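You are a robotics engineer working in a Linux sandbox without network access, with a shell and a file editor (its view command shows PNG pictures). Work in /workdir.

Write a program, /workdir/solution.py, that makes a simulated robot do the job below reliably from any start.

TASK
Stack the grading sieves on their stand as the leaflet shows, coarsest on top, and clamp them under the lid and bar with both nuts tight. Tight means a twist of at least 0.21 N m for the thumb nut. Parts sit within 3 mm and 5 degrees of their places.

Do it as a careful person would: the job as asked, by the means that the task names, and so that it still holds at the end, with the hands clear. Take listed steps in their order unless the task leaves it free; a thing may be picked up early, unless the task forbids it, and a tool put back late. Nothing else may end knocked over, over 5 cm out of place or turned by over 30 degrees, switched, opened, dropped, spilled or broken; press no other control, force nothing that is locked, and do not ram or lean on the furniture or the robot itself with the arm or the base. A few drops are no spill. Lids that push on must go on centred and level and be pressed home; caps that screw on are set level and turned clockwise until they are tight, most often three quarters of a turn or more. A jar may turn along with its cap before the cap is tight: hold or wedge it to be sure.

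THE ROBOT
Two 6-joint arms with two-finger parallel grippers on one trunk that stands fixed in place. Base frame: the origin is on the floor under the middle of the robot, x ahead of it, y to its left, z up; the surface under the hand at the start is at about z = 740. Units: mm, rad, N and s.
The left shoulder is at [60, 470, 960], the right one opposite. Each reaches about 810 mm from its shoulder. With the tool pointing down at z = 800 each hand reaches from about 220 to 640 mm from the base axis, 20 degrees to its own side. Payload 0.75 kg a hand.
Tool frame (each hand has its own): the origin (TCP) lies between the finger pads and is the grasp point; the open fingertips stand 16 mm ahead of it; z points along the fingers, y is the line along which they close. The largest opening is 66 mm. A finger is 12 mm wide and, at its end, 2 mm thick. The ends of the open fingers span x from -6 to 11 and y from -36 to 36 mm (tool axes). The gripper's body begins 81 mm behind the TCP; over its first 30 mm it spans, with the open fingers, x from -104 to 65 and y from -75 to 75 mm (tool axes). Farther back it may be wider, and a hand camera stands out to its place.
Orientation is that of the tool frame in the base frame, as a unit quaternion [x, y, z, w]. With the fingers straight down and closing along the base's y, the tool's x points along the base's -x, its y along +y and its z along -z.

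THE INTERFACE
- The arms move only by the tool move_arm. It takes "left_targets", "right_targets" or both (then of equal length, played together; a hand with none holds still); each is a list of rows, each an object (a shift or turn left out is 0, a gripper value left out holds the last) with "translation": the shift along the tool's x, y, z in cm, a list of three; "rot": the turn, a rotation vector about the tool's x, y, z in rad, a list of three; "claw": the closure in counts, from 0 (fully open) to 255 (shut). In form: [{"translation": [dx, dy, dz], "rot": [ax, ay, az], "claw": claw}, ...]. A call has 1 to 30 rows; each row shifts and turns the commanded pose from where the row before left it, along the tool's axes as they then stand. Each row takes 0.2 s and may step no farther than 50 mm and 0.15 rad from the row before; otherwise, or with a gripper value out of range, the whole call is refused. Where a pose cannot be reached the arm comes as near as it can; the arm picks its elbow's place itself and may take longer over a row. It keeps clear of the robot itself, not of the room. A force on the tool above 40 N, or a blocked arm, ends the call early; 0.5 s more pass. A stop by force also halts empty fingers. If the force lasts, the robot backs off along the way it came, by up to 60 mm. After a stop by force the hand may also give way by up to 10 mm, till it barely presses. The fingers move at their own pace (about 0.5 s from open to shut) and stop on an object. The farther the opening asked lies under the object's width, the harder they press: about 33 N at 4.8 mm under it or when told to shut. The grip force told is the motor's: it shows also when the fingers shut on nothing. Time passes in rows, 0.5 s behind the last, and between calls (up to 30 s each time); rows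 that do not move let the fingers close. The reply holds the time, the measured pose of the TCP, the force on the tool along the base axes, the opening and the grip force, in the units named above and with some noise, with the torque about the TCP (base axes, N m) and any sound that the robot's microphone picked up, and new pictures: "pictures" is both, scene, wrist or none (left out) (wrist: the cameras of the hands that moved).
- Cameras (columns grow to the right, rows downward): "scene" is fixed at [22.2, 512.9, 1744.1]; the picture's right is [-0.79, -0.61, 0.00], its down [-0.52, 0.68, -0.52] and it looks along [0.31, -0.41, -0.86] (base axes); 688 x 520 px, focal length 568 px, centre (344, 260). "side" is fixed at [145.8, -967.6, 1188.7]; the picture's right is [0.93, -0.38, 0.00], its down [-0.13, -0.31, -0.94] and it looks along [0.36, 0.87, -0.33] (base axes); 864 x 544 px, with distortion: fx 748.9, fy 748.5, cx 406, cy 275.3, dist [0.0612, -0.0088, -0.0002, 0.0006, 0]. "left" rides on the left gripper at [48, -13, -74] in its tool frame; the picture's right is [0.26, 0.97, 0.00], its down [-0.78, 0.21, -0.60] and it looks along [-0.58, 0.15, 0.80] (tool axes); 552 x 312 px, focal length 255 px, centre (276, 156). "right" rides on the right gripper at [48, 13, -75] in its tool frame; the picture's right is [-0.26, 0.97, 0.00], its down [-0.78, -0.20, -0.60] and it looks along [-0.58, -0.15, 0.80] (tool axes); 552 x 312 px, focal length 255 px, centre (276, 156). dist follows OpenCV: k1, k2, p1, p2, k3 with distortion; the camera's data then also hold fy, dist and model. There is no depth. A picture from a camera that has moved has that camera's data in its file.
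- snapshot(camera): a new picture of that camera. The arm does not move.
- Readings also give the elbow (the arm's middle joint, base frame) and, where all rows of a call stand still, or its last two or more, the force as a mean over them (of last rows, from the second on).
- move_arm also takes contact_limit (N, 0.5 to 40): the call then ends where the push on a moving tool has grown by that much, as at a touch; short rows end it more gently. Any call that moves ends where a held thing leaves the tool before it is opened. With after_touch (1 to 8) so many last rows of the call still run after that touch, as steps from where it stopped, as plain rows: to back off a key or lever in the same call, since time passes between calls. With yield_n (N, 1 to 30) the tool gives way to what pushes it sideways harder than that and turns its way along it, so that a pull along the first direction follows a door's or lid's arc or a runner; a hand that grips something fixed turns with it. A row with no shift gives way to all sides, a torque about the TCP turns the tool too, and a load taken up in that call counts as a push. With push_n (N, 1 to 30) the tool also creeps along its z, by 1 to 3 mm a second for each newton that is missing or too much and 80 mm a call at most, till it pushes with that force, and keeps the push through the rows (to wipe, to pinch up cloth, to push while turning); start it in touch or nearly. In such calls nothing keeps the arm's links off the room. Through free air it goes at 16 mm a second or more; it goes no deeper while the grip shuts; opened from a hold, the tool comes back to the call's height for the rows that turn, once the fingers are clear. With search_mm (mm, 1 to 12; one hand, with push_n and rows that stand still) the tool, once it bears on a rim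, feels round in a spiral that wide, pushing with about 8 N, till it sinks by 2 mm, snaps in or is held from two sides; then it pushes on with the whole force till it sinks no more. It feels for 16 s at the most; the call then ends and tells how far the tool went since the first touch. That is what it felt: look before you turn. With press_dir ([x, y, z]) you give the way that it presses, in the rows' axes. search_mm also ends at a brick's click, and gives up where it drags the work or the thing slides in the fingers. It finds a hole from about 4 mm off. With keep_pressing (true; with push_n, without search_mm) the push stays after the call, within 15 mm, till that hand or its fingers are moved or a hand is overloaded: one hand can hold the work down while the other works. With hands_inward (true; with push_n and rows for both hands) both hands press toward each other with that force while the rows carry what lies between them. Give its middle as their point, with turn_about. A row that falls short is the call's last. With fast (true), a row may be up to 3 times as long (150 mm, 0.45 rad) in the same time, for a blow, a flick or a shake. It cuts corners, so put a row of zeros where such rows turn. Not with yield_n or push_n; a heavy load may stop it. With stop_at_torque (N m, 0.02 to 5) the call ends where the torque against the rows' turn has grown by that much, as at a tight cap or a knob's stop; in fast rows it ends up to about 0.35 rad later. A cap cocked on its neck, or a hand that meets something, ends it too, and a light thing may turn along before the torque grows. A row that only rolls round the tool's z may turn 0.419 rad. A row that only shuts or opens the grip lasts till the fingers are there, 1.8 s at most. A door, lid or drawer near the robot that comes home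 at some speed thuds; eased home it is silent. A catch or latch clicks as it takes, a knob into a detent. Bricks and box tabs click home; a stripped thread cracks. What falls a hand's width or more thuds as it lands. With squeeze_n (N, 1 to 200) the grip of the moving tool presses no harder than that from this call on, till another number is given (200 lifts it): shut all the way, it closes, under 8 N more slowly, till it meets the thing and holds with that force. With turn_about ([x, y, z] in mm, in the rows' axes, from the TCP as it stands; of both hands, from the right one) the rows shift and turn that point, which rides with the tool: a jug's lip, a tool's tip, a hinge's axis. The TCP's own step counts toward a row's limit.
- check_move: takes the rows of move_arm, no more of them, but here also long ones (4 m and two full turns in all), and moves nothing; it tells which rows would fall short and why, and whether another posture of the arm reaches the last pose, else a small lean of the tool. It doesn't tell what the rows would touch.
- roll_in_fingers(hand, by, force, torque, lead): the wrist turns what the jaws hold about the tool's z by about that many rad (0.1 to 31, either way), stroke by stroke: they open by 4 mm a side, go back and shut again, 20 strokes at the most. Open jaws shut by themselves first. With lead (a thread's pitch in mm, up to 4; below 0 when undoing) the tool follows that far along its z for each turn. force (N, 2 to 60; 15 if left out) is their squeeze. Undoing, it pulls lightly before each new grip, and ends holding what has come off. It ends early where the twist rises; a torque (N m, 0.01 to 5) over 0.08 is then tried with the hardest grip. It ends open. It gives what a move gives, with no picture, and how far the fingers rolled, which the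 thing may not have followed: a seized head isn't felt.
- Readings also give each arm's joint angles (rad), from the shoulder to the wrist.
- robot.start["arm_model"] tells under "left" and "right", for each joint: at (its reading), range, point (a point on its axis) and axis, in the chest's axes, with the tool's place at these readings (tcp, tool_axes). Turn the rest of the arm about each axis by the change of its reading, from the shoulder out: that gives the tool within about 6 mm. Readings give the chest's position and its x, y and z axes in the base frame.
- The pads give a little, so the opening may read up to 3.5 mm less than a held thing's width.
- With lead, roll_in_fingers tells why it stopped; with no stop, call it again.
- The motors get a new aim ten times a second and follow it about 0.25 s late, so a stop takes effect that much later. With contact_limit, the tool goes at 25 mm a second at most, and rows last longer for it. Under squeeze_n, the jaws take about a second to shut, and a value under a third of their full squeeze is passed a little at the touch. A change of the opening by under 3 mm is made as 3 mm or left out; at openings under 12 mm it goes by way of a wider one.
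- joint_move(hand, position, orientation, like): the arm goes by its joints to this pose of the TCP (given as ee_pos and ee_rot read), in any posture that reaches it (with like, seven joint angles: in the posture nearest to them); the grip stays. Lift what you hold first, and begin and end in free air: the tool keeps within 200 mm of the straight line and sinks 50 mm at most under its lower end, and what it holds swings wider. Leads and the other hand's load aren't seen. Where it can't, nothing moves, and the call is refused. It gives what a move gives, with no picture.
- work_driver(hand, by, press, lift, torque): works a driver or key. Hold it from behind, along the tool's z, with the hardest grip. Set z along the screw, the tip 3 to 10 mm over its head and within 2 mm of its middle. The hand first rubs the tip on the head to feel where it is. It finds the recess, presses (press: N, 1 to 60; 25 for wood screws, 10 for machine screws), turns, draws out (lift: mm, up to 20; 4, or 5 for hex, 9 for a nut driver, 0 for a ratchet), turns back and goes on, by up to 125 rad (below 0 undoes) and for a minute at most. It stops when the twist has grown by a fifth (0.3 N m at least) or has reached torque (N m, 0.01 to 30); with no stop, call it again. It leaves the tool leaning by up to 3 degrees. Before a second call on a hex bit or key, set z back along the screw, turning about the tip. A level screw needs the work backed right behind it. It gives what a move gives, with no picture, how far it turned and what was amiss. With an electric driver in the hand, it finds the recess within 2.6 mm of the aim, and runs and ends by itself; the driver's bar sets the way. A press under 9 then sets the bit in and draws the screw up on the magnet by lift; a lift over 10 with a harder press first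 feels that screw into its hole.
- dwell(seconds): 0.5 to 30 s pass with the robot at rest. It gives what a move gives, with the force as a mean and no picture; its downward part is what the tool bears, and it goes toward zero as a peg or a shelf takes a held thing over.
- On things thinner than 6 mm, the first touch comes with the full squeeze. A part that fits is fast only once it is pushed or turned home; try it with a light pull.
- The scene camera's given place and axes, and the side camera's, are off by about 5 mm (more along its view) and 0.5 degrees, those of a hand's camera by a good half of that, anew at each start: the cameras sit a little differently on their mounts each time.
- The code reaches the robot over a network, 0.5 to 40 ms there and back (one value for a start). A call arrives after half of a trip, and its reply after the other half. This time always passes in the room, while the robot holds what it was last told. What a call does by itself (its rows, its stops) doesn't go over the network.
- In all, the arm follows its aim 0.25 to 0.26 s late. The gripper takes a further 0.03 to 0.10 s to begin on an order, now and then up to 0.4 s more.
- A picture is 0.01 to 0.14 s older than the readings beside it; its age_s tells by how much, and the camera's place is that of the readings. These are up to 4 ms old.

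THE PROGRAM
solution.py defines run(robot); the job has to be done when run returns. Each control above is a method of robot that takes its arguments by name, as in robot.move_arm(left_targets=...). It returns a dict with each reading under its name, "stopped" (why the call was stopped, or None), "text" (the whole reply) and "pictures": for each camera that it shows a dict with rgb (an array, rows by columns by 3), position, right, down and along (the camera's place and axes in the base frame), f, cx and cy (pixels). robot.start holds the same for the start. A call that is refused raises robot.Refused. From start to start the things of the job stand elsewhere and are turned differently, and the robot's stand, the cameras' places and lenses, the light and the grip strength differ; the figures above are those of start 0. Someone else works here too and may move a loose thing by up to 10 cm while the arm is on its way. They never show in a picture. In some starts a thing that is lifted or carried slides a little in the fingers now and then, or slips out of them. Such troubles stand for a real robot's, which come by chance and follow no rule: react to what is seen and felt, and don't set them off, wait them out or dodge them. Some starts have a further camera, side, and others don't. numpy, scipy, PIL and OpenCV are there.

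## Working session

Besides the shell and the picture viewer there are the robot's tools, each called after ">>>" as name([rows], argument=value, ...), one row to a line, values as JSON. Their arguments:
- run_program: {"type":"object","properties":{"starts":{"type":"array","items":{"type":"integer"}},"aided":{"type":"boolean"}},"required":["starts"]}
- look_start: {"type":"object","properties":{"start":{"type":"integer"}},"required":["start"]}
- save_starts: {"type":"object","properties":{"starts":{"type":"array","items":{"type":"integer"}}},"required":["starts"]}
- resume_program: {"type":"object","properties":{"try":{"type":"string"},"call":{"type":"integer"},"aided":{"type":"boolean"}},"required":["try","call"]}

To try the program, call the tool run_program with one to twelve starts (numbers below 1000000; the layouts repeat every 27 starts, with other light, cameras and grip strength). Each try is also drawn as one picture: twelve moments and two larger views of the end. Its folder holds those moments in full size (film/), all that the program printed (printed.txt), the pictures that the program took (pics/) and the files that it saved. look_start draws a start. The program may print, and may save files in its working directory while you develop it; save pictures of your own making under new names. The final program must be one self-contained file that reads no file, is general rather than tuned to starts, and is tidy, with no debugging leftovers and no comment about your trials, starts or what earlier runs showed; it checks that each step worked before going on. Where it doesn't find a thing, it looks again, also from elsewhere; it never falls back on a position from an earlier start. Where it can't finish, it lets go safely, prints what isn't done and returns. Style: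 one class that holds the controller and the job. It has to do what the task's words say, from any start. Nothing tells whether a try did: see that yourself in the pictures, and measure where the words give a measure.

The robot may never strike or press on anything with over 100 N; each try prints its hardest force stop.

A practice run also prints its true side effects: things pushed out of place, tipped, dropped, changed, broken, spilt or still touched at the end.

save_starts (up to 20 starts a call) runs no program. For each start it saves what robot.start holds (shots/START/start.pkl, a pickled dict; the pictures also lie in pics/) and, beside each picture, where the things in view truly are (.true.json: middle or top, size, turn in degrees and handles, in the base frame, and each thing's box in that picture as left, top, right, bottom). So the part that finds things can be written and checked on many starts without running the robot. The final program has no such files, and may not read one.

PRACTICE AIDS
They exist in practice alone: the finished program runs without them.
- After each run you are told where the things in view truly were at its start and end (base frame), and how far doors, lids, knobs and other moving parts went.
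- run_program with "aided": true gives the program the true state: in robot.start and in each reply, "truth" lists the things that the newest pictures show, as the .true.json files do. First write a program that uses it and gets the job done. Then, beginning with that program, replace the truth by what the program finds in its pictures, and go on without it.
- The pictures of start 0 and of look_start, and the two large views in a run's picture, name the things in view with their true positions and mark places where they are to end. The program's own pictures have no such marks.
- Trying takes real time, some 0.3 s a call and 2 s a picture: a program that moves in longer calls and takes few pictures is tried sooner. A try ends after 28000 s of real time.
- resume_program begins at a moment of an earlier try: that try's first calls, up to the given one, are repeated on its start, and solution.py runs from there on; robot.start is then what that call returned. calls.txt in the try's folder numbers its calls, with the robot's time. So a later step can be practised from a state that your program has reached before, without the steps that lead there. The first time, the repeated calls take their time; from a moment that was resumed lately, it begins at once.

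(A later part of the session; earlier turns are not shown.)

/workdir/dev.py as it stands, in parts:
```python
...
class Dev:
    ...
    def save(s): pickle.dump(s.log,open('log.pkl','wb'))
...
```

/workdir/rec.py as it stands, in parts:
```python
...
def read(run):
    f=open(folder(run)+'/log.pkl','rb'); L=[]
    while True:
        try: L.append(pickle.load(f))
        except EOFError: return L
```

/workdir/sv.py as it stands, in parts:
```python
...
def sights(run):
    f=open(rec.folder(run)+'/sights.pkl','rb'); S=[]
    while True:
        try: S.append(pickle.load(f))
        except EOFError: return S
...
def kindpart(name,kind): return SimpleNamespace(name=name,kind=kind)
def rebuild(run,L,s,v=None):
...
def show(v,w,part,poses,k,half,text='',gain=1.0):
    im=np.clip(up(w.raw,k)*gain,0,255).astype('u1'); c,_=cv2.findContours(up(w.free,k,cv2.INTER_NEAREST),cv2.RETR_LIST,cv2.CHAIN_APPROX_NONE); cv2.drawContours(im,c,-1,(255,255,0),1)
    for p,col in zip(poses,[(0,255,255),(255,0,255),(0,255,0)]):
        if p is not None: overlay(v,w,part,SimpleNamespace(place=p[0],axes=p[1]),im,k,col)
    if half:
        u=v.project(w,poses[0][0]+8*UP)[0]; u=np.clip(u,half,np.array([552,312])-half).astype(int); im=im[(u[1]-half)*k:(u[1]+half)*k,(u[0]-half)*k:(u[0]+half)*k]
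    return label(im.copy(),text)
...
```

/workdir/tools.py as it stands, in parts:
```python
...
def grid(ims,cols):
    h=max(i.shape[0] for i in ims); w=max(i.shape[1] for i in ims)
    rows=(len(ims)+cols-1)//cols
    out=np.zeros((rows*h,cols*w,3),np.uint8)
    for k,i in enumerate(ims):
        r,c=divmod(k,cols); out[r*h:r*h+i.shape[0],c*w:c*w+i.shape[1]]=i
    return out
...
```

```bash
cd /workdir; sed -n '735,900p' runs/034_start194/trace.txt | cut -c1-170; cat t71.py; cat sv.py
```

```text
 642 1127.9    travel right [ 300.6 -405.  1039.1] miss [ 0.8 -0.3  0.9]
 643 1129.0    set_fingers left 66 -> 65.90
 645 1132.6    travel left [ 368.3   77.4 1029. ] miss [3.  1.4 1. ]
 646 1133.3    sight lid [411.1  25.  913.9] d[-1.9 -1.4 -0.9] t0.1 y72.3 m0.56 s0.56 err[ 4.1  2.  -0.6] T0/120.0
 646 1133.3    best_sight bar [408.1  24.7 940.9] d[-1.6 -0.1 -0. ] t0.0 y72.4 m0.60 s0.34 err[ 2.1  2.7 -0.1] T0/-108.0
 647 1137.2    travel left [ 432.9   94.4 1015.8] miss [-1.5 -1.   2.6]
 648 1138.0    see_tip first nut
 648 1138.0     best_sight stud NONE
 648 1138.0   take first nut plan(left lean 0 strain 4.7)
 649 1139.6    set_fingers left 55.00 -> 55.00
 650 1145.4    travel left [338.6 437.4 840.8] miss [ 0.7 -0.6 -1.4]
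 651 1146.1    sight first nut [343.9 425.5 743.7] d[-0.3 -0.4  3.7] t0.0 y30.0 m0.88 s0.88 err[2.9 2.5 2.7] T10/-170.0
 651 1146.1    sight first nut [344.4 425.3 745.3] d[-0.4  0.6  4.5] t4.8 y30.4 m0.92 s0.92 err[2.7 2.4 4.2] T10/-170.0
 653 1148.7    sight first nut [343.  424.9 742.9] d[-0.9 -0.7  2.9] t0.0 y30.0 m0.78 s0.78 err[2.  1.9 1.9] T10/-170.0
 653 1148.7    sight first nut [344.4 424.2 743.8] d[ 0.4 -1.3  0.1] t7.3 y30.2 m0.91 s0.91 err[2.4 1.4 2.7] T10/-170.0
 653 1148.7    grasp first nut plan(left lean 0 strain 4.7) 45
 656 1151.3     settle True 3 miss [-0.9  0.8 -1.6] [-0.1 -0.8  0.1] F [ 7.  -2.6 -4.3]
 657 1152.4     settle True 0 miss [0.9 0.2 0.4] [ 0.   0.1 -0. ] F [2.  0.3 3.9]
 659 1154.3     set_fingers left 0 -> 30.90
 661 1156.6      sight first nut [344.6 423.5 787.8] d[-0.9 -0.4 -0.7] t6.8 y30.5 m0.89 s0.67 err[2.6 1.7 0.7] T8/-169.0
 661 1156.6     held [ 1.3  0.2 23.3] [-0.5  1.   0. ] w 30.9
 661 1156.6   bring first nut
 662 1161.9    travel left [ 370.9  153.1 1016.7] miss [0.4 0.1 0.5]
 663 1162.7     sight first nut [371.6 153.5 993.1] d[-0.  -0.   0.3] t0.3 y-122.4 m0.70 s0.48 err[6.7 3.5 1.1] T2/38.0
 663 1162.7     sight first nut [371.7 154.1 993.7] d[0.  0.5 0.9] t1.1 y-122.4 m0.80 s0.55 err[6.7 3.9 1.7] T2/38.0
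 663 1162.7    held [ 1.3  0.2 23. ] [-0.4  1.   0. ] w 30.9
 665 1166.2   checkpoint bring real 2026
 665 1166.2   slip_on first nut
 666 1166.9     sight first nut [430.5  92.4 973.4] d[ 0.   0.  -0.1] t0.3 y-122.5 m0.85 s0.60 err[5.6 3.4 0.4] T1/38.0
 666 1166.9     sight first nut [430.5  92.6 973.4] d[-0.   0.3 -0.1] t1.5 y-122.5 m0.92 s0.64 err[5.5 3.4 0.4] T1/38.0
 666 1166.9    held [ 1.3  0.2 23. ] [-0.3  1.1  0. ] w 30.9
 667 1167.8    settle True 1 miss [-0.4  0.7  1.3] [-0.4  0.   0. ] F [ 15.6 -15.1   4.6]
 669 1169.9     sight first nut [431.9  94.  969.2] d[-0.  -0.  -0.1] t0.8 y-122.3 m0.84 s0.59 err[5.8 4.  0.2] T2/38.0
 669 1169.9     sight first nut [431.9  94.3 969.3] d[-0.   0.3 -0. ] t1.0 y-122.3 m0.92 s0.64 err[5.8 4.1 0.3] T2/38.0
 669 1169.9    held [ 1.3  0.2 23.1] [-0.3  1.2  0. ] w 30.9
 669 1169.9    misfit first nut 0.6 [-0.1  0.1  0. ] [0.4 0.6 0.4]
 670 1169.9     STOPPED stopped in row 2 (left hand): it sank and bears again, or is held from two sides; the commanded pose is now the measured one
 671 1175.4    feel 2.5 [-2.8 -6.   3.2] F [-2.4  2.  -1.8]
 672 1176.1     sight first nut NONE
 672 1176.1     sight first nut [426.1  83.2 959.2] d[-2.8 -3.9 -2.5] t1.9 y-123.1 m0.41 s0.28 err[ 1.  -2.6 -4.8] T43/22.0
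 672 1176.1    held [-3.5 -0.1 25.7] [0.2 0.3 0. ] w 30.4
 672 1176.1    misfit first nut 1.8 [-0.   0.3  0. ] [ -5.3 -10.2   1.3]
 678 1182.5    settle True 4 miss [ 0.2 -0.5 -1.6] [-0.5 -0.6 -0.1] F [ 5.  -4.6 -0.6]
 680 1184.8     sight first nut NONE
 680 1184.8     sight first nut NONE
 680 1184.8     sight first nut NONE
 680 1184.8    held [-3.5 -0.1 25.7] [0.2 0.3 0. ] w 30.4
 680 1184.8    misfit first nut -3.1 [-0.1  0.1  0. ] [-1.2  1.  -3.3]
 682 1187.5     sight first nut NONE
 682 1187.5     sight first nut [434.2  98.5 959.8] d[ 3.6  4.2 -6. ] t32.2 y-121.8 m0.47 s0.31 err[  3.8  -1.1 -12.4] T44/22.0
 682 1187.5    held [ 2.   0.6 31.8] [ 0.3 32.4  0.1] w 30.2
 682 1187.5    misfit first nut 9.9 [-0.6 -0.8  0. ] [2.8 5.1 1.9]
 687 1194.1    settle True 3 miss [ 0.2 -0.2 -0.7] [ 0.4  0.1 -0. ] F [-1.5  1.3  0.2]
 689 1196.6     sight first nut [434.   94.  961.1] d[ 0.1 -0.1 -0. ] t0.4 y-122.4 m0.53 s0.33 err[ 1.  -5.  -8.9] T13/29.0
 689 1196.6     sight first nut [432.1  92.3 960.1] d[-1.9 -1.8 -1. ] t1.8 y-122.4 m0.59 s0.32 err[-0.7 -6.7 -9.9] T13/29.0
 689 1196.6    held [ 1.9  0.7 31.8] [ 0.3 32.3  0.1] w 30.2
 689 1196.6    misfit first nut -7.7 [-0.1 -0.   0. ] [ 2.6  0.7 -7.8]
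 691 1198.7     sight first nut [434.5  92.8 961.2] d[ 0.  -0.  -0.1] t0.5 y-122.5 m0.52 s0.32 err[ 0.4 -6.1 -8.8] T12/29.0
 691 1198.7     sight first nut [434.2  92.  960.8] d[-0.2 -0.9 -0.5] t0.9 y-122.5 m0.52 s0.32 err[ 0.2 -6.9 -9.2] T12/29.0
 691 1198.7    held [ 2.   0.7 31.8] [ 0.3 32.3  0.1] w 30.2
 691 1198.7    misfit first nut 3.5 [-0.1  0.   0. ] [ 3.1 -0.5  3.3]
 691 1198.7   let_go 
 692 1198.7     SOUND heard: thud
 692 1200.0    set_fingers left 55.00 -> 55.20
 693 1201.8    settle True 0 miss [-0.5  0.3 -0.6] [-0.1  0.2 -0.5] F [ 0.2  0.  -4.5]
 694 1202.5   sight first nut NONE
 694 1202.5   sight first nut [431.4  92.2 965. ] d[-3.1 -0.7  3.8] t7.1 y-122.4 m0.40 s0.40 err[ 47.2 138.8  13.9] T0/-90.0
 694 1202.5   misfit first nut 8.9 [0.8 0.7 0. ] [ 0.  -1.2  7.1]
 694 1202.5   centre first nut plan(left lean 0 strain 4.7)
 694 1202.5   misfit first nut 8.9 [0.8 0.7 0. ] [ 0.  -1.2  7.1]
 694 1202.5   grasp first nut plan(left lean 0 strain 4.7) 15.00
 700 1207.6    settle False 6 miss [-2.6 -4.3 -2.1] [ 4.1 -1.9 -0.4] F [-12.6  10.5  -5.6]
 701 1208.9    settle True 0 miss [-0.8 -0.9  0.2] [-0.2  0.2 -0.2] F [ 0.7 -1.5  4.3]
 703 1210.8    set_fingers left 0 -> 0.00
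 703 1210.8    !! grasp RuntimeError('the fingers missed the first nut')
 703 1210.8  recover 
 704 1211.9   set_fingers left 25.00 -> 25.00
 705 1213.5   settle True 0 miss [0.  1.2 0.6] [-0.1  0.1 -0.1] F [-13.3  11.7  -6.4]
 705 1213.5  mount first nut
 705 1213.5   shift first nut left
 705 1213.5    take first nut plan(left lean 10 strain 0.5)
 706 1220.0     set_fingers left 55.00 -> 55.00
 707 1222.0     travel left [ 437.2  115.2 1058.9] miss [-0.  -0.2  2.6]
 708 1222.8     sight first nut NONE
 708 1222.8     sight first nut NONE
 708 1222.8     find first nut
 709 1224.2      set_fingers left 66 -> 65.90
 710 1226.1      travel left [ 410.5  112.9 1027.6] miss [0.  0.6 2.4]
 711 1226.8      locate first nut [431.4  92.2 965. ] -> True
 711 1226.8     !! take RuntimeError('the first nut was not at its place')
 711 1226.8  recover 
 712 1232.1   set_fingers left 66 -> 65.90
 712 1232.1  mount first nut
 712 1232.1   see_support first nut plan(left lean -10 strain 1.9)
 713 1233.1    set_fingers left 66 -> 65.90
 714 1235.5    travel left [ 368.7   76.3 1028.8] miss [1.  1.1 1.2]
 715 1236.2    sight lid [411.9  25.1 914.6] d[0.8 0.1 0.7] t0.1 y72.3 m0.58 s0.57 err[4.9 2.1 0.1] T0/120.0
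 715 1236.2    best_sight bar [408.6  24.9 941.5] d[-1.9  0.  -0. ] t0.0 y72.3 m0.53 s0.29 err[2.6 2.9 0.5] T0/-108.0
 716 1241.7    travel left [ 432.5   94.8 1016.9] miss [0.2 0.  2.1]
 717 1242.5    see_tip first nut
 717 1242.5     best_sight stud [432.5  92.4 951.5] d[ 0.2 -1.  -0. ] t0.0 y-0.0 m0.69 s0.69
 717 1242.5   take first nut plan(left lean -10 strain 1.9)
 718 1243.8    set_fingers left 55.00 -> 55.00
 719 1247.1    travel left [479.3 154.  835.3] miss [-0.5 -2.4  2.3]
 720 1247.9    sight first nut [474.7 136.7 739.6] d[-0.2 -0.2 -0.4] t0.0 y75.0 m0.85 s0.85 err[ 3.7  1.7 -0.4] T180/-86.0
 720 1247.9    sight first nut [476.1 136.8 737.4] d[ 1.2 -0.  -2.1] t7.4 y75.0 m0.91 s0.91 err[ 4.1  2.1 -2.7] T180/-86.0
 722 1250.5    sight first nut [474.2 136.5 737.7] d[-0.5 -0.2 -2.3] t0.1 y75.0 m0.80 s0.80 err[ 3.2  1.5 -2.3] T180/-86.0
 722 1250.5    sight first nut [474.3 135.3 736.4] d[-0.3 -1.4 -3.3] t6.3 y74.9 m0.91 s0.91 err[ 3.2  1.1 -3.7] T180/-86.0
 722 1250.5    grasp first nut plan(left lean -10 strain 1.9) 45
 724 1252.3     settle True 2 miss [ 0.4 -1.  -0. ] [-1.6 -0.2 -0.1] F [11.8 -7.3 -5. ]
 727 1254.9     settle True 2 miss [-0.6  0.1  0.9] [-0.1 -0.2  0.2] F [-6.8  4.6  2.3]
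 729 1256.8     set_fingers left 0 -> 31.00
 731 1259.3      sight first nut [475.6 137.7 773.6] d[-0.2  1.5 -5.6] t5.8 y75.0 m0.76 s0.53 err[ 3.5  2.5 -8.5] T180/-86.0
 731 1259.3     held [-4.2  0.8 25.3] [ 0.1 -9.8 -0.2] w 31.0
 731 1259.3   bring first nut
 732 1263.3    travel left [ 373.4  153.1 1018.8] miss [ 0.1 -0.9  1.4]
 733 1264.0     sight first nut [372.9 152.9 994.2] d[ 0.1 -0.6  0.2] t0.3 y72.5 m0.50 s0.36 err[ 4.9  2.9 -6.8] T174/-89.0
 733 1264.0     sight first nut [372.4 151.5 997. ] d[-0.4 -2.1  3. ] t1.6 y72.5 m0.80 s0.59 err[ 4.5  1.6 -4. ] T174/-89.0
 733 1264.0    held [-1.6  0.6 22.7] [-1.  -8.3 -0.3] w 31.0
 735 1267.8   checkpoint bring real 2256
 735 1267.8   slip_on first nut
 736 1268.6     sight first nut [432.5  91.9 969.2] d[0. 0. 0.] t0.4 y72.3 m0.56 s0.41 err[ 4.5  1.9 -5.8] T173/-89.0
 736 1268.6     sight first nut [432.6  92.  968.9] d[ 0.1  0.1 -0.3] t0.7 y72.3 m0.60 s0.43 err[ 4.6  2.  -6.1] T173/-89.0
 736 1268.6    held [-1.6  0.5 22.7] [-1.  -8.2 -0.3] w 31.0
 737 1269.5    settle True 1 miss [-0.2 -0.1  0.7] [ 0.1 -0.2 -0.2] F [ 12.9 -11.3   2.5]
 739 1271.6     sight first nut [432.2  92.3 962.2] d[ 0.1  0.  -0.1] t0.2 y72.2 m0.62 s0.45 err[ 4.2  1.4 -4.8] T173/-89.0
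 739 1271.6     sight first nut [432.3  92.7 961.8] d[ 0.1  0.4 -0.5] t0.4 y72.2 m0.68 s0.49 err[ 4.3  1.6 -5.2] T173/-89.0
 739 1271.6    held [-1.7  0.5 22.7] [-1.1 -8.2 -0.3] w 31.0
 739 1271.6    misfit first nut -7.3 [0. 0. 0.] [-0.1  0.6 -7.4]
 741 1273.5     sight first nut [432.3  92.4 959.1] d[ 0.  0. -0.] t0.5 y72.1 m0.56 s0.41 err[ 4.3  1.4 -5.9] T173/-89.0
 741 1273.5     sight first nut [432.5  94.1 957. ] d[ 0.2  1.8 -2.2] t2.9 y72.1 m0.63 s0.44 err[ 4.3  2.8 -8. ] T173/-89.0
 741 1273.5    held [-1.7  0.4 22.8] [-1.1 -8.2 -0.3] w 31.0
 741 1273.5    misfit first nut 0.7 [-0.   0.1  0. ] [0.  0.6 0.5]
 741 1273.5   let_go 
 742 1274.8    set_fingers left 55.00 -> 55.00
 743 1276.8    settle True 0 miss [1.  2.1 0.3] [0.1 0.  0. ] F [-11.2  10.   -5.4]
 744 1277.5   sight first nut [433.3  92.  948.1] d[  1.   -0.5 -11. ] t0.0 y72.1 m0.74 s0.74 err[ 4.3 -0.  -2.9] T180/-91.0
 744 1277.5   sight first nut [433.4  91.  946.6] d[  1.1  -1.3 -12.5] t8.0 y71.9 m0.91 s0.91 err[ 4.4  0.1 -4.5] T180/-91.0
 744 1277.5   misfit first nut -9.9 [-0.1  1.   0. ] [  1.1  -0.7 -12. ]
 744 1277.5   centre first nut plan(left lean -10 strain 1.9)
 744 1277.5   misfit first nut -9.9 [-0.1  1.   0. ] [  1.1  -0.7 -12. ]
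 744 1277.5   grasp first nut plan(left lean -10 strain 1.9) 15.00
 748 1280.9    settle True 4 miss [-0.3 -0.4 -3.9] [-0.9  0.2 -0.5] F [11.5 -9.6  1.1]
 749 1282.3    settle True 0 miss [-0.6 -1.   0.7] [-0.1 -0.1 -0.4] F [ 2.  -0.9  4. ]
 751 1284.2    set_fingers left 0 -> 31.20
 753 1286.0     sight first nut [433.6  92.6 958.5] d[-0.2  1.9 -1.2] t4.6 y72.0 m0.63 s0.45 err[ 4.4  1.2 -5.5] T179/-91.0
 753 1286.0    held [-2.4  0.8 19.6] [ -0.2 -13.3   0.3] w 31.2
 753 1286.0   slip_on first nut
 754 1286.9     sight first nut [433.5  92.7 958.6] d[-0.   0.   0.1] t4.6 y72.0 m0.59 s0.41 err[ 4.3  1.3 -6.4] T179/-91.0
 754 1286.9     sight first nut [433.8  92.8 958.2] d[ 0.2  0.2 -0.3] t4.8 y72.1 m0.68 s0.47 err[ 4.4  1.4 -6.8] T179/-91.0
 754 1286.9    held [-2.4  0.9 19.5] [ -0.2 -13.3   0.3] w 31.2
 757 1289.5    settle True 3 miss [0.5 0.5 1. ] [ 1.5 -0.  -0.2] F [-10.8   8.4  -4.8]
 759 1291.5     sight first nut [433.8  92.4 963.4] d[-0.1  0.2  0. ] t0.3 y72.5 m0.50 s0.36 err[ 3.7  2.4 -6.6] T176/-91.0
 759 1291.5     sight first nut [433.7  92.8 962.7] d[-0.1  0.6 -0.7] t0.9 y72.5 m0.57 s0.42 err[ 3.8  2.7 -7.3] T176/-91.0
 759 1291.5    held [-3.1  1.2 20.1] [ -0.8 -14.3   0.3] w 31.2
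 759 1291.5    misfit first nut -6.7 [ 0.  -0.1  0. ] [ 1.4  1.  -6.9]
 761 1294.0     sight first nut [432.6  93.  956. ] d[-0.1  0.1  0.1] t0.1 y72.2 m0.48 s0.35 err[ 3.7  2.  -6. ] T177/-91.0
 761 1294.0     sight first nut [432.7  92.2 955.3] d[-0.  -0.7 -0.6] t6.8 y72.2 m0.58 s0.41 err[ 4.   2.1 -6.8] T177/-91.0
 761 1294.0    held [-2.6  1.  20.8] [-1.1 -7.6  0.2] w 31.2
 761 1294.0    misfit first nut -1.5 [0.4 0.9 0. ] [ 0.4  0.4 -3.3]
 761 1294.0   let_go 
 762 1295.3    set_fingers left 55.00 -> 55.20
 763 1296.8    settle True 0 miss [ 0.2  0.2 -0.7] [ 0.2  0.2 -0.3] F [ 0.1 -0.3 -6.1]
 764 1297.6   sight first nut [433.1  93.1 947.3] d[ 0.  -0.2 -7.9] t0.0 y72.2 m0.93 s0.93 err[ 4.1  1.1 -3.7] T180/-91.0
 764 1297.6   sight first nut [432.9  93.1 946.1] d[ 0.2  0.9 -9.2] t1.6 y72.2 m0.94 s0.94 err[ 4.   1.3 -4.9] T180/-91.0
 764 1297.6   misfit first nut -11.3 [0. 0. 0.] [  0.8   1.4 -11.3]
"stud views: error of (top - studs) against the truth, per view index"
import glob,re,numpy as np
np.set_printoptions(precision=2,suppress=True)
R={0:[],1:[],2:[]}; Y={0:[],1:[],2:[]}
for f in sorted(glob.glob('runs/034_*/trace.txt')):
    T=open(f).read().split('\n'); idx=[k for k,l in enumerate(T) if 'best_sight studs' in l]; out=[]
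    for j,k in enumerate(idx):
        b=T[k]; a=[l for l in T[k-3:k] if 'sight' in l and 'err' in l][-1]
        if 'NONE' in b: out.append('NONE'); continue
        g=lambda l,p:np.array(re.search(p+r'\[(.*?)\]',l)[1].split(),float)
        e=(g(a,'err')-g(b,'err'))[:2]; y=float(re.search(r' y(\S+)',b)[1]); ty=float(b.split('/')[-1]); s=float(re.search(r' s(0\.\d+|1\.00)',b)[1])
        u=np.array([np.cos(np.radians(ty)),np.sin(np.radians(ty))]); e=np.array([e@u,e@[-u[1],u[0]]]); dy=(y-ty+90)%180-90
        R[j%3].append(np.r_[e,s]); out.append('%s(%.1f %.1f y%.1f s%.2f)'%('\n   ' if j%3==0 else '',*e,dy,s))
    print(f.split('/')[1],*out)
for k,v in R.items(): v=np.array(v); print(k,len(v),'rms',np.sqrt((v[:,:2]**2).mean(0)),'share',v[:,2].mean(),v[:,2].min())
"show sights: python sv.py run zoom half call[:name] ...   cyan = guess, magenta = result"
from vt import *
import pickle, zlib
def sights(run):
    f=open(rec.folder(run)+'/sights.pkl','rb'); S=[]
    while True:
        try: S.append(pickle.load(f))
        except EOFError: return S
def first_call(run): return int(open(rec.folder(run)+'/trace.txt').readline().split()[0])
def kindpart(name,kind): return SimpleNamespace(name=name,kind=kind)
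def rebuild(run,L,s,v=None):
    n,name,kind,eye,axes,free,guess,res=s
    i=n-first_call(run)
    while not L[i][2].get('pictures'): i-=1
    cam=min(L[i][2]['pictures'],key=lambda c:np.linalg.norm(L[i][2]['pictures'][c]['position']-eye))
    if v is None:
        v=V(L[0][2] if 'left' in L[0][2]['pictures'] and 'right' in L[0][2]['pictures'] else tools.load(0))
    if 'left_width' in L[i][2]: v.now=L[i][2]
    w=v.develop(L[i][2],cam); w.eye,w.axes=eye,axes; w.free=np.frombuffer(zlib.decompress(free),'u1').reshape(w.free.shape); w.truth=L[i][2].get('truth',[]); w.raw=L[i][2]['pictures'][cam]['rgb']
    return v,w
def show(v,w,part,poses,k,half,text='',gain=1.0):
    im=np.clip(up(w.raw,k)*gain,0,255).astype('u1'); c,_=cv2.findContours(up(w.free,k,cv2.INTER_NEAREST),cv2.RETR_LIST,cv2.CHAIN_APPROX_NONE); cv2.drawContours(im,c,-1,(255,255,0),1)
    for p,col in zip(poses,[(0,255,255),(255,0,255),(0,255,0)]):
        if p is not None: overlay(v,w,part,SimpleNamespace(place=p[0],axes=p[1]),im,k,col)
    if half:
        u=v.project(w,poses[0][0]+8*UP)[0]; u=np.clip(u,half,np.array([552,312])-half).astype(int); im=im[(u[1]-half)*k:(u[1]+half)*k,(u[0]-half)*k:(u[0]+half)*k]
    return label(im.copy(),text)
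if __name__=='__main__':
    run,k,half=sys.argv[1],int(sys.argv[2]),int(sys.argv[3]); L=rec.read(run); S=sights(run); ims=[]
    import os
    for a in sys.argv[4:]:
        n,_,name=a.partition(':')
        for s in [s for s in S if s[0]==int(n) and name in s[1]][-1:]:
            if 1:
                v,w=rebuild(run,L,s); ims.append(show(v,w,kindpart(*s[1:3]),s[6:8],k,half,f'{n} {s[1]}',float(os.environ.get('GAIN',1))))
    save('a',grid(ims,max(1,min(len(ims),(1700 if half else 2300)//ims[0].shape[1]))))
```

```bash
cd /workdir; export OMP_NUM_THREADS=1; python - <<'E'
import glob,re,numpy as np
# share of the accepted held-nut fits against their true error
rows=[]
for f in sorted(glob.glob('runs/03[0124]_*/trace.txt')):
    T=open(f).read().split('\n')
    for k,l in enumerate(T):
        if re.search(r'^\s*\d+\s+\S+\s+held ',l):
            n=l.split()[0]; S=[x for x in T[max(k-3,0):k] if x.split()[0]==n and re.search(r'sight \w+ nut',x)]
            if not S: continue
            ok=[x for x in S if 'NONE' not in x]
            if not ok: rows.append((0,0,f,n,0)); continue
            best=max(ok,key=lambda x:float(re.search(r' s(\d\.\d+)',x)[1]))
            s=float(re.search(r' s(\d\.\d+)',best)[1]); m=re.search(r'err\[(.*?)\] T(\S+)/',best)
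            e=np.array(m[1].split(),float) if m else np.zeros(3)
            rows.append((s,e[2],f,n,m[2] if m else ''))
s=np.array([r[0] for r in rows]); print(len(s),np.percentile(s,[0,1,2,5,10,50,90]))
for r in sorted(rows,key=lambda r:r[0])[:45]: print(r)
E
grep -c "best_sight stud NONE" runs/03[0124]_*/trace.txt | grep -v ":0"; grep -n "best_sight stud NONE" runs/03[0124]_*/trace.txt
```

```text
644 [0.   0.38 0.39 0.44 0.47 0.56 0.64]
(0, 0, 'runs/034_start194/trace.txt', '680', 0)
(0.28, np.float64(-4.8), 'runs/034_start194/trace.txt', '672', '43')
(0.31, np.float64(-12.4), 'runs/034_start194/trace.txt', '682', '44')
(0.32, np.float64(-8.8), 'runs/034_start194/trace.txt', '691', '12')
(0.33, np.float64(-8.9), 'runs/034_start194/trace.txt', '689', '13')
(0.35, np.float64(-1.2), 'runs/031_start150/trace.txt', '655', '1')
(0.38, np.float64(0.0), 'runs/031_start141/trace.txt', '93', '1')
(0.38, np.float64(1.3), 'runs/031_start154/trace.txt', '60', '0')
(0.38, np.float64(-2.9), 'runs/032_start155/trace.txt', '81', '3')
(0.38, np.float64(-3.0), 'runs/034_start194/trace.txt', '782', '167')
(0.38, np.float64(-3.2), 'runs/034_start216/trace.txt', '85', '0')
(0.39, np.float64(1.0), 'runs/031_start154/trace.txt', '509', '0')
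(0.39, np.float64(-2.8), 'runs/032_start162/trace.txt', '77', '1')
(0.39, np.float64(-3.6), 'runs/034_start194/trace.txt', '773', '180')
(0.4, np.float64(-0.2), 'runs/031_start142/trace.txt', '797', '21')
(0.4, np.float64(1.0), 'runs/031_start154/trace.txt', '499', '1')
(0.4, np.float64(-3.4), 'runs/034_start194/trace.txt', '796', '180')
(0.4, np.float64(-0.5), 'runs/034_start218/trace.txt', '79', '0')
(0.4, np.float64(-1.5), 'runs/034_start220/trace.txt', '57', '0')
(0.41, np.float64(-2.5), 'runs/031_start150/trace.txt', '658', '1')
(0.41, np.float64(-0.3), 'runs/031_start152/trace.txt', '76', '1')
(0.41, np.float64(-0.1), 'runs/032_start160/trace.txt', '57', '1')
(0.41, np.float64(-2.5), 'runs/032_start160/trace.txt', '59', '0')
(0.41, np.float64(1.2), 'runs/032_start169/trace.txt', '682', '0')
(0.41, np.float64(-6.8), 'runs/034_start194/trace.txt', '761', '177')
(0.41, np.float64(-2.5), 'runs/034_start194/trace.txt', '774', '180')
(0.42, np.float64(-1.5), 'runs/030_start131/trace.txt', '607', '0')
(0.42, np.float64(-7.3), 'runs/034_start194/trace.txt', '759', '176')
(0.42, np.float64(-0.1), 'runs/034_start220/trace.txt', '59', '1')
(0.43, np.float64(0.1), 'runs/030_start134/trace.txt', '60', '1')
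(0.43, np.float64(-6.1), 'runs/034_start194/trace.txt', '736', '173')
(0.44, np.float64(0.3), 'runs/030_start133/trace.txt', '497', '1')
(0.44, np.float64(0.5), 'runs/031_start142/trace.txt', '789', '1')
(0.44, np.float64(-1.6), 'runs/031_start154/trace.txt', '595', '1')
(0.44, np.float64(-4.1), 'runs/032_start157/trace.txt', '505', '2')
(0.44, np.float64(3.1), 'runs/032_start169/trace.txt', '226', '2')
(0.44, np.float64(-8.0), 'runs/034_start194/trace.txt', '741', '173')
(0.44, np.float64(-2.7), 'runs/034_start194/trace.txt', '780', '169')
(0.45, np.float64(-0.4), 'runs/030_start39/trace.txt', '699', '0')
(0.45, np.float64(1.7), 'runs/031_start137/trace.txt', '76', '0')
(0.45, np.float64(1.5), 'runs/031_start141/trace.txt', '621', '4')
(0.45, np.float64(0.7), 'runs/031_start142/trace.txt', '794', '1')
(0.45, np.float64(0.6), 'runs/031_start142/trace.txt', '802', '16')
(0.45, np.float64(1.6), 'runs/031_start142/trace.txt', '805', '15')
(0.45, np.float64(-1.8), 'runs/031_start143/trace.txt', '86', '0')
runs/030_start136/trace.txt:1
runs/032_start162/trace.txt:1
runs/034_start194/trace.txt:1
runs/034_start229/trace.txt:2
runs/030_start136/trace.txt:550: 481  800.1     best_sight stud NONE
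runs/032_start162/trace.txt:621: 570  934.6     best_sight stud NONE
runs/034_start194/trace.txt:742: 648 1138.0     best_sight stud NONE
runs/034_start229/trace.txt:527: 447  760.6     best_sight stud NONE
runs/034_start229/trace.txt:571: 461  785.5     best_sight stud NONE
```

```bash
cd /workdir; export OMP_NUM_THREADS=1; cat > t73.py <<'E'
from sv import *
import pickle,os
C=[('030_start136',481),('032_start162',570),('034_start194',648),('034_start229',447),('034_start229',461),('034_start194',717)]
ims=[];keep=[]
for run,n in C:
    L=rec.read(run); S=sights(run)
    s=[s for s in S if s[0]==n and s[1]=='stud'][-1]
    v,w=rebuild(run,L,s); ims.append(show(v,w,kindpart(*s[1:3]),[s[6],s[7]],5,45,f'{run} {n}'))
    del L
save('a',grid(ims,3))
E
python t73.py; grep -n "tip" src/b_shapes.py
```

```text
22:MIDDLE = {'sieve': 18.0, 'pan': 18.0, 'lid': 8.0, 'bar': 8.0, 'nut': 10.0, 'stand': 20.0, 'studs': 215.0, 'tip': 14.0}
142:    tip, collar = circle(STUD_RADIUS - 0.9, STUD, middle, 12), circle(8.9, COLLAR, middle, 28)
143:    return np.vstack([flanks(middle, COLLAR + 7, STUD - 2, eye, 2), tip[~faces(tip, eye)],
170:    if part.kind == 'tip':
202:    """Balls (x, y, z, radius) that fill the gripper, the first four of them its fingertips."""
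```

View /workdir/v/a.png

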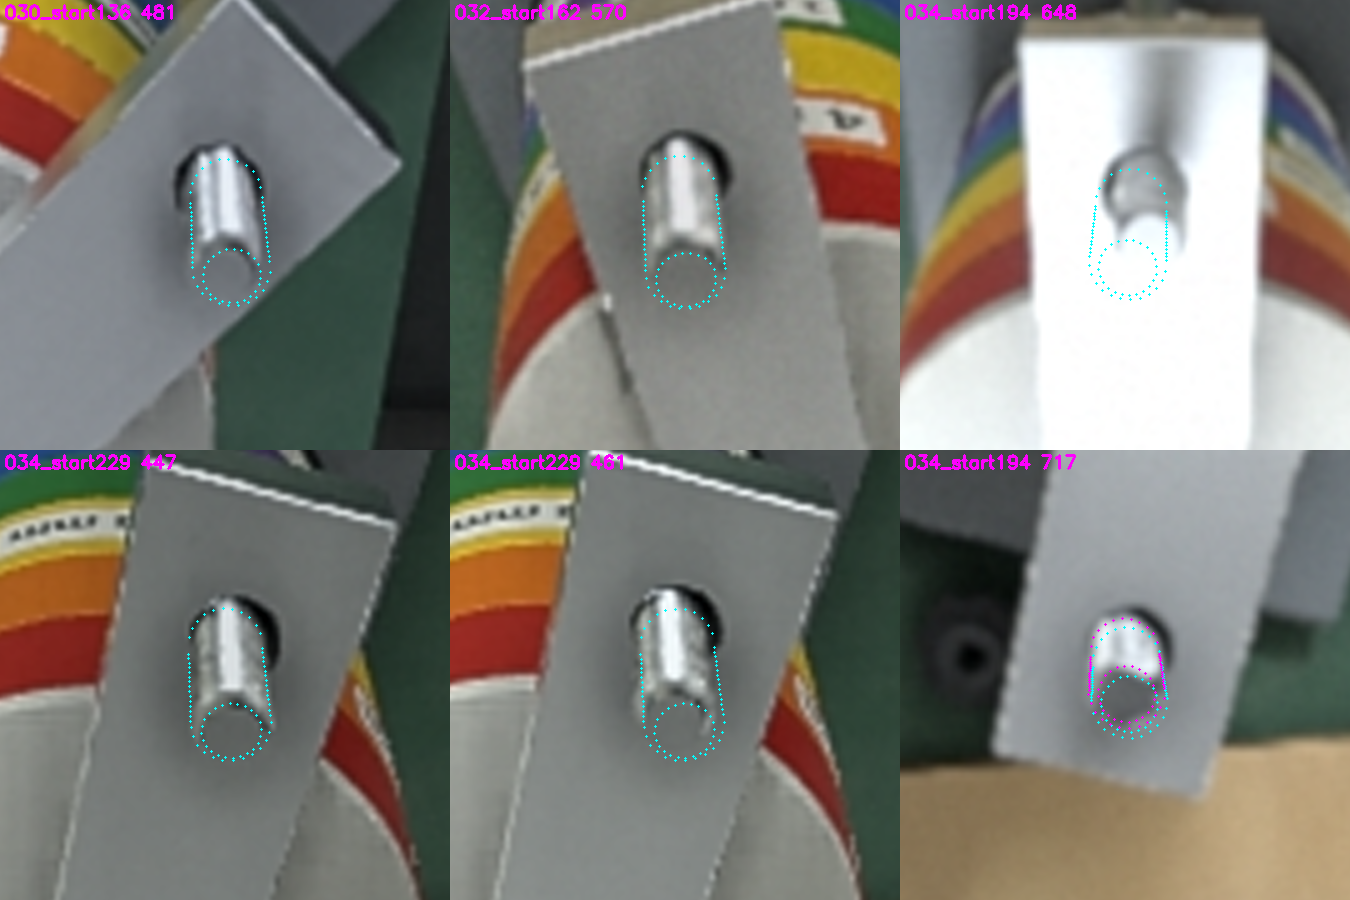

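```bash
cd /workdir; sed -n 1,200p src/b_shapes.py
```

```text
# Colours as points in the plane of hue and saturation, after white balance.
PAINTS = {
    'table': (-0.165, 0.17), 'board': (0.30, 0.20), 'grey': (0.01, 0.01),
    'purple': (-0.01, -0.48), 'blue': (-0.44, -0.41), 'green': (-0.28, 0.46),
    'yellow': (0.53, 0.58), 'orange': (0.71, 0.31), 'red': (0.80, 0.05),
}
LABELS = list(PAINTS)
TABLE_RGB = np.array([0.735, 1.0, 0.80])
SIEVES = ['purple', 'blue', 'green', 'yellow', 'orange', 'red']     # finest to coarsest

# The things, each measured from the middle of its foot.
TABLE, BOARD = 740.0, 748.0
RADIUS, BORE, RIM, LEDGE, SKIRT = 49.1, 46.2, 29.0, 9.7, 7.0
PITCH = RIM - SKIRT
BASE, POST, COLLAR, STUD, STUD_RADIUS = np.array([95.0, 65.0, 20.0]), 72.0, 201.0, 229.0, 3.9
BAR, BAR_LIFT = np.array([88.0, 13.0, 10.0]), 7.0
TIP = STUD - COLLAR - BAR[2]        # how far a stud stands out of the bar
LID_RADIUS, LID_TOP, KNOB_RADIUS, KNOB_TOP = 50.0, 8.0, 13.5, 25.0
NUT_RADIUS, NUT_TOP, NUT_HEAD, HUB_RADIUS, HUB = 15.0, 16.0, 10.0, 8.0, 6.0
MIDDLE = {'sieve': 18.0, 'pan': 18.0, 'lid': 8.0, 'bar': 8.0, 'nut': 10.0, 'stand': 20.0, 'studs': 215.0, 'tip': 14.0}
OPENING = {'sieve': 30.0, 'pan': 30.0, 'lid': 52.0, 'bar': 50.0, 'nut': 55.0}    # of the fingers, to take each
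GRIPPED = {'sieve': 0.4, 'pan': 0.4, 'lid': 18.0, 'bar': 18.0, 'nut': 20.0}     # the least opening with each between them
STEP = {'pan': 20.0, 'sieve': PITCH, 'lid': PITCH, 'bar': COLLAR, 'nut': COLLAR + 17}   # from its support's foot to each one's
DEPTH = {'pan': 4.0, 'sieve': SKIRT, 'lid': SKIRT, 'bar': 28.0, 'nut': 11.0}        # how far each goes into or over it
NUT_REACH = 548.0       # from a shoulder, with the hand upright over a stud
FARTHEST = 720.0        # and with the hand leaning, to a thing on the table
CAUGHT = {'pan': 3.5, 'sieve': 4.0, 'lid': 3.5, 'bar': 4.0, 'nut': 4.2}          # standing higher than this, it has caught
STROKE = 5.6            # one turn of the wrist on a nut
SNUG, TIGHT = 0.14, 0.23        # the torques (N m) that end running a nut down, and tightening it
PIVOT = 61.0            # pulled by one post, the stand turns about a point this far beyond its middle
OVERHANG = 40.0         # how far its base may stand out over the table's edge, if nothing else brings it within reach
LEANS = np.array([0, 10, -10, 20, -20, 30, -30, 42, -42, 48, 55]) * DEG
OVERTURNED = 2.2        # the tilt from which a part counts as lying upside down
STEEPEST = {'pan': 0.55, 'sieve': 0.55, 'lid': 0.75, 'bar': 0.55, 'nut': 0.2}       # lean of the hand that seats each
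# Postures for the first look round: bearing, reach, height, yaw, lean and bank.
SURVEY = [(15, 250, 1040, -30, -10, 0), (12, 420, 1040, -25, -10, 0), (30, 300, 1030, -20, -10, 15),
          (55, 330, 1030, 0, -10, 0), (55, 480, 1030, -80, 0, 15), (45, 480, 1040, 0, -5, -10),
          (35, 520, 1030, -150, 0, 0), (15, 480, 1030, -70, 0, 0), (8, 500, 1030, 90, 0, 0), (10, 330, 1030, 60, -10, -15)]

# The grid of the plan views of the table.
CELL = 3.0
GRID_X, GRID_Y = np.meshgrid(np.arange(150, 1000, CELL), np.arange(-800, 1000, CELL), indexing='ij')


def chroma(rgb):
    red, green, blue = np.moveaxis(rgb, -1, 0)
    return np.stack([red - (green + blue) / 2, 0.866 * (green - blue)], -1) / (rgb.max(-1, keepdims=True) + 2)


def likeness(rgb, test):
    """How much pixels look like the inner side of an edge of this sort."""
    if test in ('dark', 'light', 'shade'):
        return np.log((rgb.mean(-1) if test == 'shade' else rgb.min(-1)) + 10) * (-1 if test == 'dark' else 1)
    colour = chroma(rgb)
    if test in SIEVES:
        paint = np.array(PAINTS[test])
        along, off = colour @ unit(paint), colour @ unit(paint[::-1] * [1, -1])
        pale = np.clip((along - 2.5 * abs(off)) / 0.2, 0, 1)
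        return 0.6 * pale + 0.5 * np.maximum(1 - np.linalg.norm(colour - paint, axis=-1) / 0.5, 0)
    like = np.maximum(1 - np.linalg.norm(colour - PAINTS['grey'], axis=-1) / 0.22, 0)
    return 0.6 * like - np.log(rgb.max(-1) + 10) if test == 'black' else like


def sample(image, pixels):
    """An image's values at any array of (column, row) places."""
    flat = pixels.reshape(-1, 2).astype(np.float32)
    padded = np.resize(flat, (len(flat) // 1000 + 1, 1000, 2))
    values = cv2.remap(image, padded, None, cv2.INTER_LINEAR, borderMode=cv2.BORDER_REPLICATE)
    return values.reshape(-1, *image.shape[2:])[:len(flat)].reshape(pixels.shape[:-1] + image.shape[2:])


def circle(radius, height, middle=(0.0, 0.0), count=72):
    """An outline is an array of [point, tangent, way out of the surface] rows."""
    out = turn(2, np.arange(count) * 2 * np.pi / count)[..., 0]
    return np.stack([radius * out + [*middle, height], np.cross(UP, out), out], 1)


def lobes():
    """The outline of a thumb nut's top."""
    angles = np.arange(64) * np.pi / 32
    points = (14.75 + 0.65 * np.cos(8 * angles))[:, None] * turn(2, angles)[..., 0] + NUT_TOP * UP
    along = unit(np.roll(points, -1, 0) - np.roll(points, 1, 0))
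    return np.stack([points, along, np.cross(along, UP)], 1)


def line(start, end, out, spacing=5):
    start, end = np.array(start, float), np.array(end, float)
    count = max(3, int(np.linalg.norm(end - start) / spacing))
    points = start + np.outer((np.arange(count) + 0.5) / count, end - start)
    return np.stack(np.broadcast_arrays(points, unit(end - start), np.array(out, float)), 1)


def faces(outline, eye):
    return np.einsum('ij,ij->i', outline[:, 2], eye - outline[:, 0]) > 0


def wall(top, drop, eye):
    """The silhouette of an upright wall: its foot where it faces the eye, else its top."""
    outline = top.copy()
    outline[faces(top, eye), 0, 2] -= drop
    return outline


def contour(top, drop, eye):
    """The silhouette of a prism seen from above, below or beside."""
    front, rims = faces(top, eye), []
    for way, height in ((1, top[0, 0, 2]), (-1, top[0, 0, 2] - drop)):
        rim = top[front != (way * (eye[2] - height) > 0)]
        rim[:, 0, 2], rim[:, 2, 2] = height, way
        rims.append(rim)
    flanks = [line(point, point - drop * UP, out, 1.5) for point, _, out in top[front != np.roll(front, 1)]]
    return np.vstack(rims + (flanks if abs(unit(eye - top[:, 0].mean(0))[2]) < 0.7 else []))


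def hollow(top, bottom, eye):
    """The silhouette of the inside of a round wall, less what its near side hides."""
    top, bottom, radius = top * [[1], [1], [-1]], bottom * [[1], [1], [-1]], np.hypot(*top[0, 0, :2])
    outline = np.where(faces(top, eye)[:, None, None], bottom, top)
    points = outline[:, 0]
    at_rim = points + (eye - points) * ((top[0, 0, 2] - points[:, 2]) / (eye[2] - points[:, 2]))[:, None]
    return outline[np.hypot(*at_rim[:, :2].T) < radius + 0.01]


def rectangle(size, end_spacing=5):
    x, y, z = size
    return np.vstack([line((k * x, -y, z), (k * x, y, z), (k, 0, 0), end_spacing) for k in (1, -1)]
                     + [line((-x, k * y, z), (x, k * y, z), (0, k, 0)) for k in (1, -1)])


def flanks(middle, low, high, eye, spacing):
    """The two upright edges of a stud."""
    side = unit(np.cross(UP, eye - [*middle, 0]))
    return np.vstack([line(k * STUD_RADIUS * side + [*middle, low], k * STUD_RADIUS * side + [*middle, high], k * side, spacing)
                      for k in (1, -1)])


def stud(middle, eye):
    """The silhouette of a stud and the collar under it."""
    side = unit(np.cross(UP, eye - [*middle, 0]))
    tip, collar = circle(STUD_RADIUS - 0.9, STUD, middle, 12), circle(8.9, COLLAR, middle, 28)
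    return np.vstack([flanks(middle, COLLAR + 7, STUD - 2, eye, 2), tip[~faces(tip, eye)],
                      wall(collar[abs(collar[:, 2] @ side) > 0.55], 5, eye)])


def outlines(part, eye):
    """The edges that a part shows to an eye in its own frame, each with the test that finds it."""
    if part.kind in ('sieve', 'pan'):
        inside = hollow(circle(BORE, RIM - 0.3), circle(BORE, LEDGE), eye)
        chamfer = circle(BORE, RIM - 1.3) * [[1], [1], [-1]]
        paint, near = part.name if part.kind == 'sieve' else 'light', inside[:, 0, 2] > LEDGE
        return [(paint, wall(circle(RADIUS, RIM), PITCH - 0.5, eye)), (paint, inside[near]), ('shade', inside[~near]),
                ('shade', chamfer[faces(chamfer, eye)])]
    if part.kind == 'lid':
        return [('light', wall(circle(LID_RADIUS, LID_TOP), 2, eye)),
                ('dark', wall(circle(KNOB_RADIUS, KNOB_TOP, count=36), KNOB_TOP - LID_TOP, eye))]
    if part.kind == 'bar':
        top = rectangle(BAR, 3)
        return [('grey or dark or light', top[~faces(top, eye)]), ('dark or light', top[faces(top, eye)])] + [
            ('dark', circle(4.2, BAR[2], (x, 0), 10)) for x in (POST, -POST)]
    if part.kind == 'nut':
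        rise, head = unit(eye - NUT_HEAD * UP)[2], contour(lobes(), NUT_HEAD, eye)
        if abs(rise) > 0.35:
            return [('black or light', head), ('dark or light', circle(4.3, NUT_TOP * (rise > 0), count=24))]
        hub = contour(circle(HUB_RADIUS, HUB, count=24), HUB, eye)
        return [('grey', np.vstack([head, hub[hub[:, 0, 2] < HUB]]))]
    if part.kind == 'studs':
        return [('grey or dark or light', stud((x, 0), eye)) for x in (POST, -POST)]
    if part.kind == 'tip':
        shoulder = circle(STUD_RADIUS, TIP - 1.2, count=24)
        edges = [circle(STUD_RADIUS - 1, TIP, count=24), wall(shoulder, TIP - 1.2, eye), flanks((0, 0), 1, TIP - 2, eye, 1)]
        return [('dark or light', np.vstack(edges))]
    top = rectangle(BASE - [1, 1, 0])
    return [('grey', top[~faces(top, eye)]),
            ('dark', np.vstack([wall(circle(51.7, BASE[2] + 4), 4, eye), hollow(circle(47.3, BASE[2] + 4), circle(47.3, BASE[2]), eye)]))]


def stencil(kind, yaw):
    """Where a part's own colour lies in a plan view, and where the table shows around it."""
    reach = {'stand': 150, 'bar': 114, 'nut': 36}.get(kind, 78)
    x, y = np.mgrid[-reach:reach + 1:CELL, -reach:reach + 1:CELL]
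    along, across = np.abs(x * np.cos(yaw) + y * np.sin(yaw)), np.abs(y * np.cos(yaw) - x * np.sin(yaw))
    if kind in ('stand', 'bar'):
        size = BASE if kind == 'stand' else BAR
        beyond = np.maximum(along - size[0], across - size[1])
    else:
        beyond = np.hypot(x, y) - (NUT_RADIUS if kind == 'nut' else RADIUS)
    if kind == 'sieve':
        return abs(beyond + 1) < 2.5, (beyond < -25) | (abs(beyond - 22) < 5)
    return beyond < -3, abs(beyond - 13) < 5


def finger(width, side):
    """The corners of one finger in the tool frame."""
    corners = np.array([[-7, 0, 17], [7, 0, 17], [-7, 3, 17], [7, 3, 17], [-24, 0, -58], [24, 0, -58],
                        [-25, 24, -45], [25, 24, -45], [-25, 26, -68], [25, 26, -68]], float)
    return (corners + [0, width / 2, 0]) * [1, side, 1]
```

```bash
cd /workdir; export OMP_NUM_THREADS=1; time python t72.py 2>&1 | cut -c1-260
```

```text
030_start134 419 left  (0.7 1.2 t2 z975 h-1/21) F (-0.1 0.6 t0 z966 h-1/21) 
030_start134 535 right  (-0.5 0.7 t1 z975 h1/21) F (0.4 -0.4 t0 z966 h1/21) 
030_start136 496 right notip (-2.2 0.0 t0 z976 h2/22) F (-0.1 -0.3 t0 z966 h3/21) 
031_start138 512 left  (-2.3 2.9 t2 z977 h2/22) F (0.1 0.2 t0 z966 h1/22) 
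031_start140 620 right  (0.9 0.1 t2 z974 h2/21) F (-0.9 0.1 t0 z966 h0/23) 
031_start142 788 left  (4.0 -2.6 t1 z977 h-2/23) F (6.9 -2.5 t21 z975 h-3/22) (4.6 -4.7 t16 z976 h-4/22) F (6.7 -12.5 t15 z970 h-4/21) (4.5 -0.5 t7 z976 h-5/21) F (2.5 0.2 t8 z975 h-5/22) !!
031_start142 843 left  (2.5 0.8 t3 z977 h0/19) F (0.6 0.3 t0 z966 h1/19) 
031_start146 617 left  (0.7 -2.6 t1 z977 h1/21) F (0.2 0.3 t0 z966 h2/21) 
031_start148 580 right  (1.0 0.1 t2 z974 h-1/20) F (-0.0 -0.9 t0 z966 h1/16) 
032_start155 520 right  (1.2 1.1 t2 z977 h-2/20) F (0.5 0.7 t0 z966 h-2/20) 
032_start157 609 left  (-1.7 -1.2 t6 z977 h3/17) F (0.3 -0.1 t0 z966 h2/20) 
032_start169 787 left  (-0.7 0.4 t0 z975 h-3/21) F (0.2 -0.1 t0 z966 h-3/20) 
032_start171 462 left  (1.8 -2.3 t2 z976 h0/21) F (0.1 -0.9 t0 z966 h1/21) 
032_start174 714 left  (1.2 -0.7 t2 z973 h0/20) F (-0.1 -0.1 t0 z966 h-0/19) 
034_start194 665 left notip (-3.0 -1.9 t2 z977 h1/23) F (-6.9 -0.6 t43 z972 h-4/26) (4.0 -4.0 t45 z979 h-4/26) (3.1 -3.5 t44 z979 h2/32) (6.8 -0.8 t13 z978 h2/32) (7.2 -0.0 t12 z978 h2/32) 
034_start218 635 right  (0.4 -1.3 t1 z976 h-0/20) F (0.1 0.1 t0 z966 h-0/21) 
034_start220 489 right  (1.1 -0.1 t1 z975 h0/23) F (-0.5 0.9 t0 z966 h1/22) 
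034_start222 613 left  (0.3 0.6 t2 z975 h1/20) F (0.4 0.6 t0 z966 h2/18) 
034_start223 793 left  (-0.2 1.3 t3 z976 h-0/20) F (-0.4 0.3 t0 z966 h-0/20) 
034_start223 895 left  (0.4 0.3 t3 z971 h0/20) F (-0.4 0.0 t0 z966 h0/20) 
034_start225 601 left  (-0.4 -1.2 t4 z976 h-0/21) F (0.0 -0.3 t0 z966 h-0/22) 
034_start229 476 right notip (-0.3 0.8 t2 z975 h2/23) F (0.6 -0.3 t0 z966 h2/23) 
99 [  0.3  -0.    6.8 970.2   0.2  20.9] [ 0.9  0.8 29.4  3.5  1.4  1.6]
real	0m5.773s
user	0m4.620s
sys	0m1.068s
```

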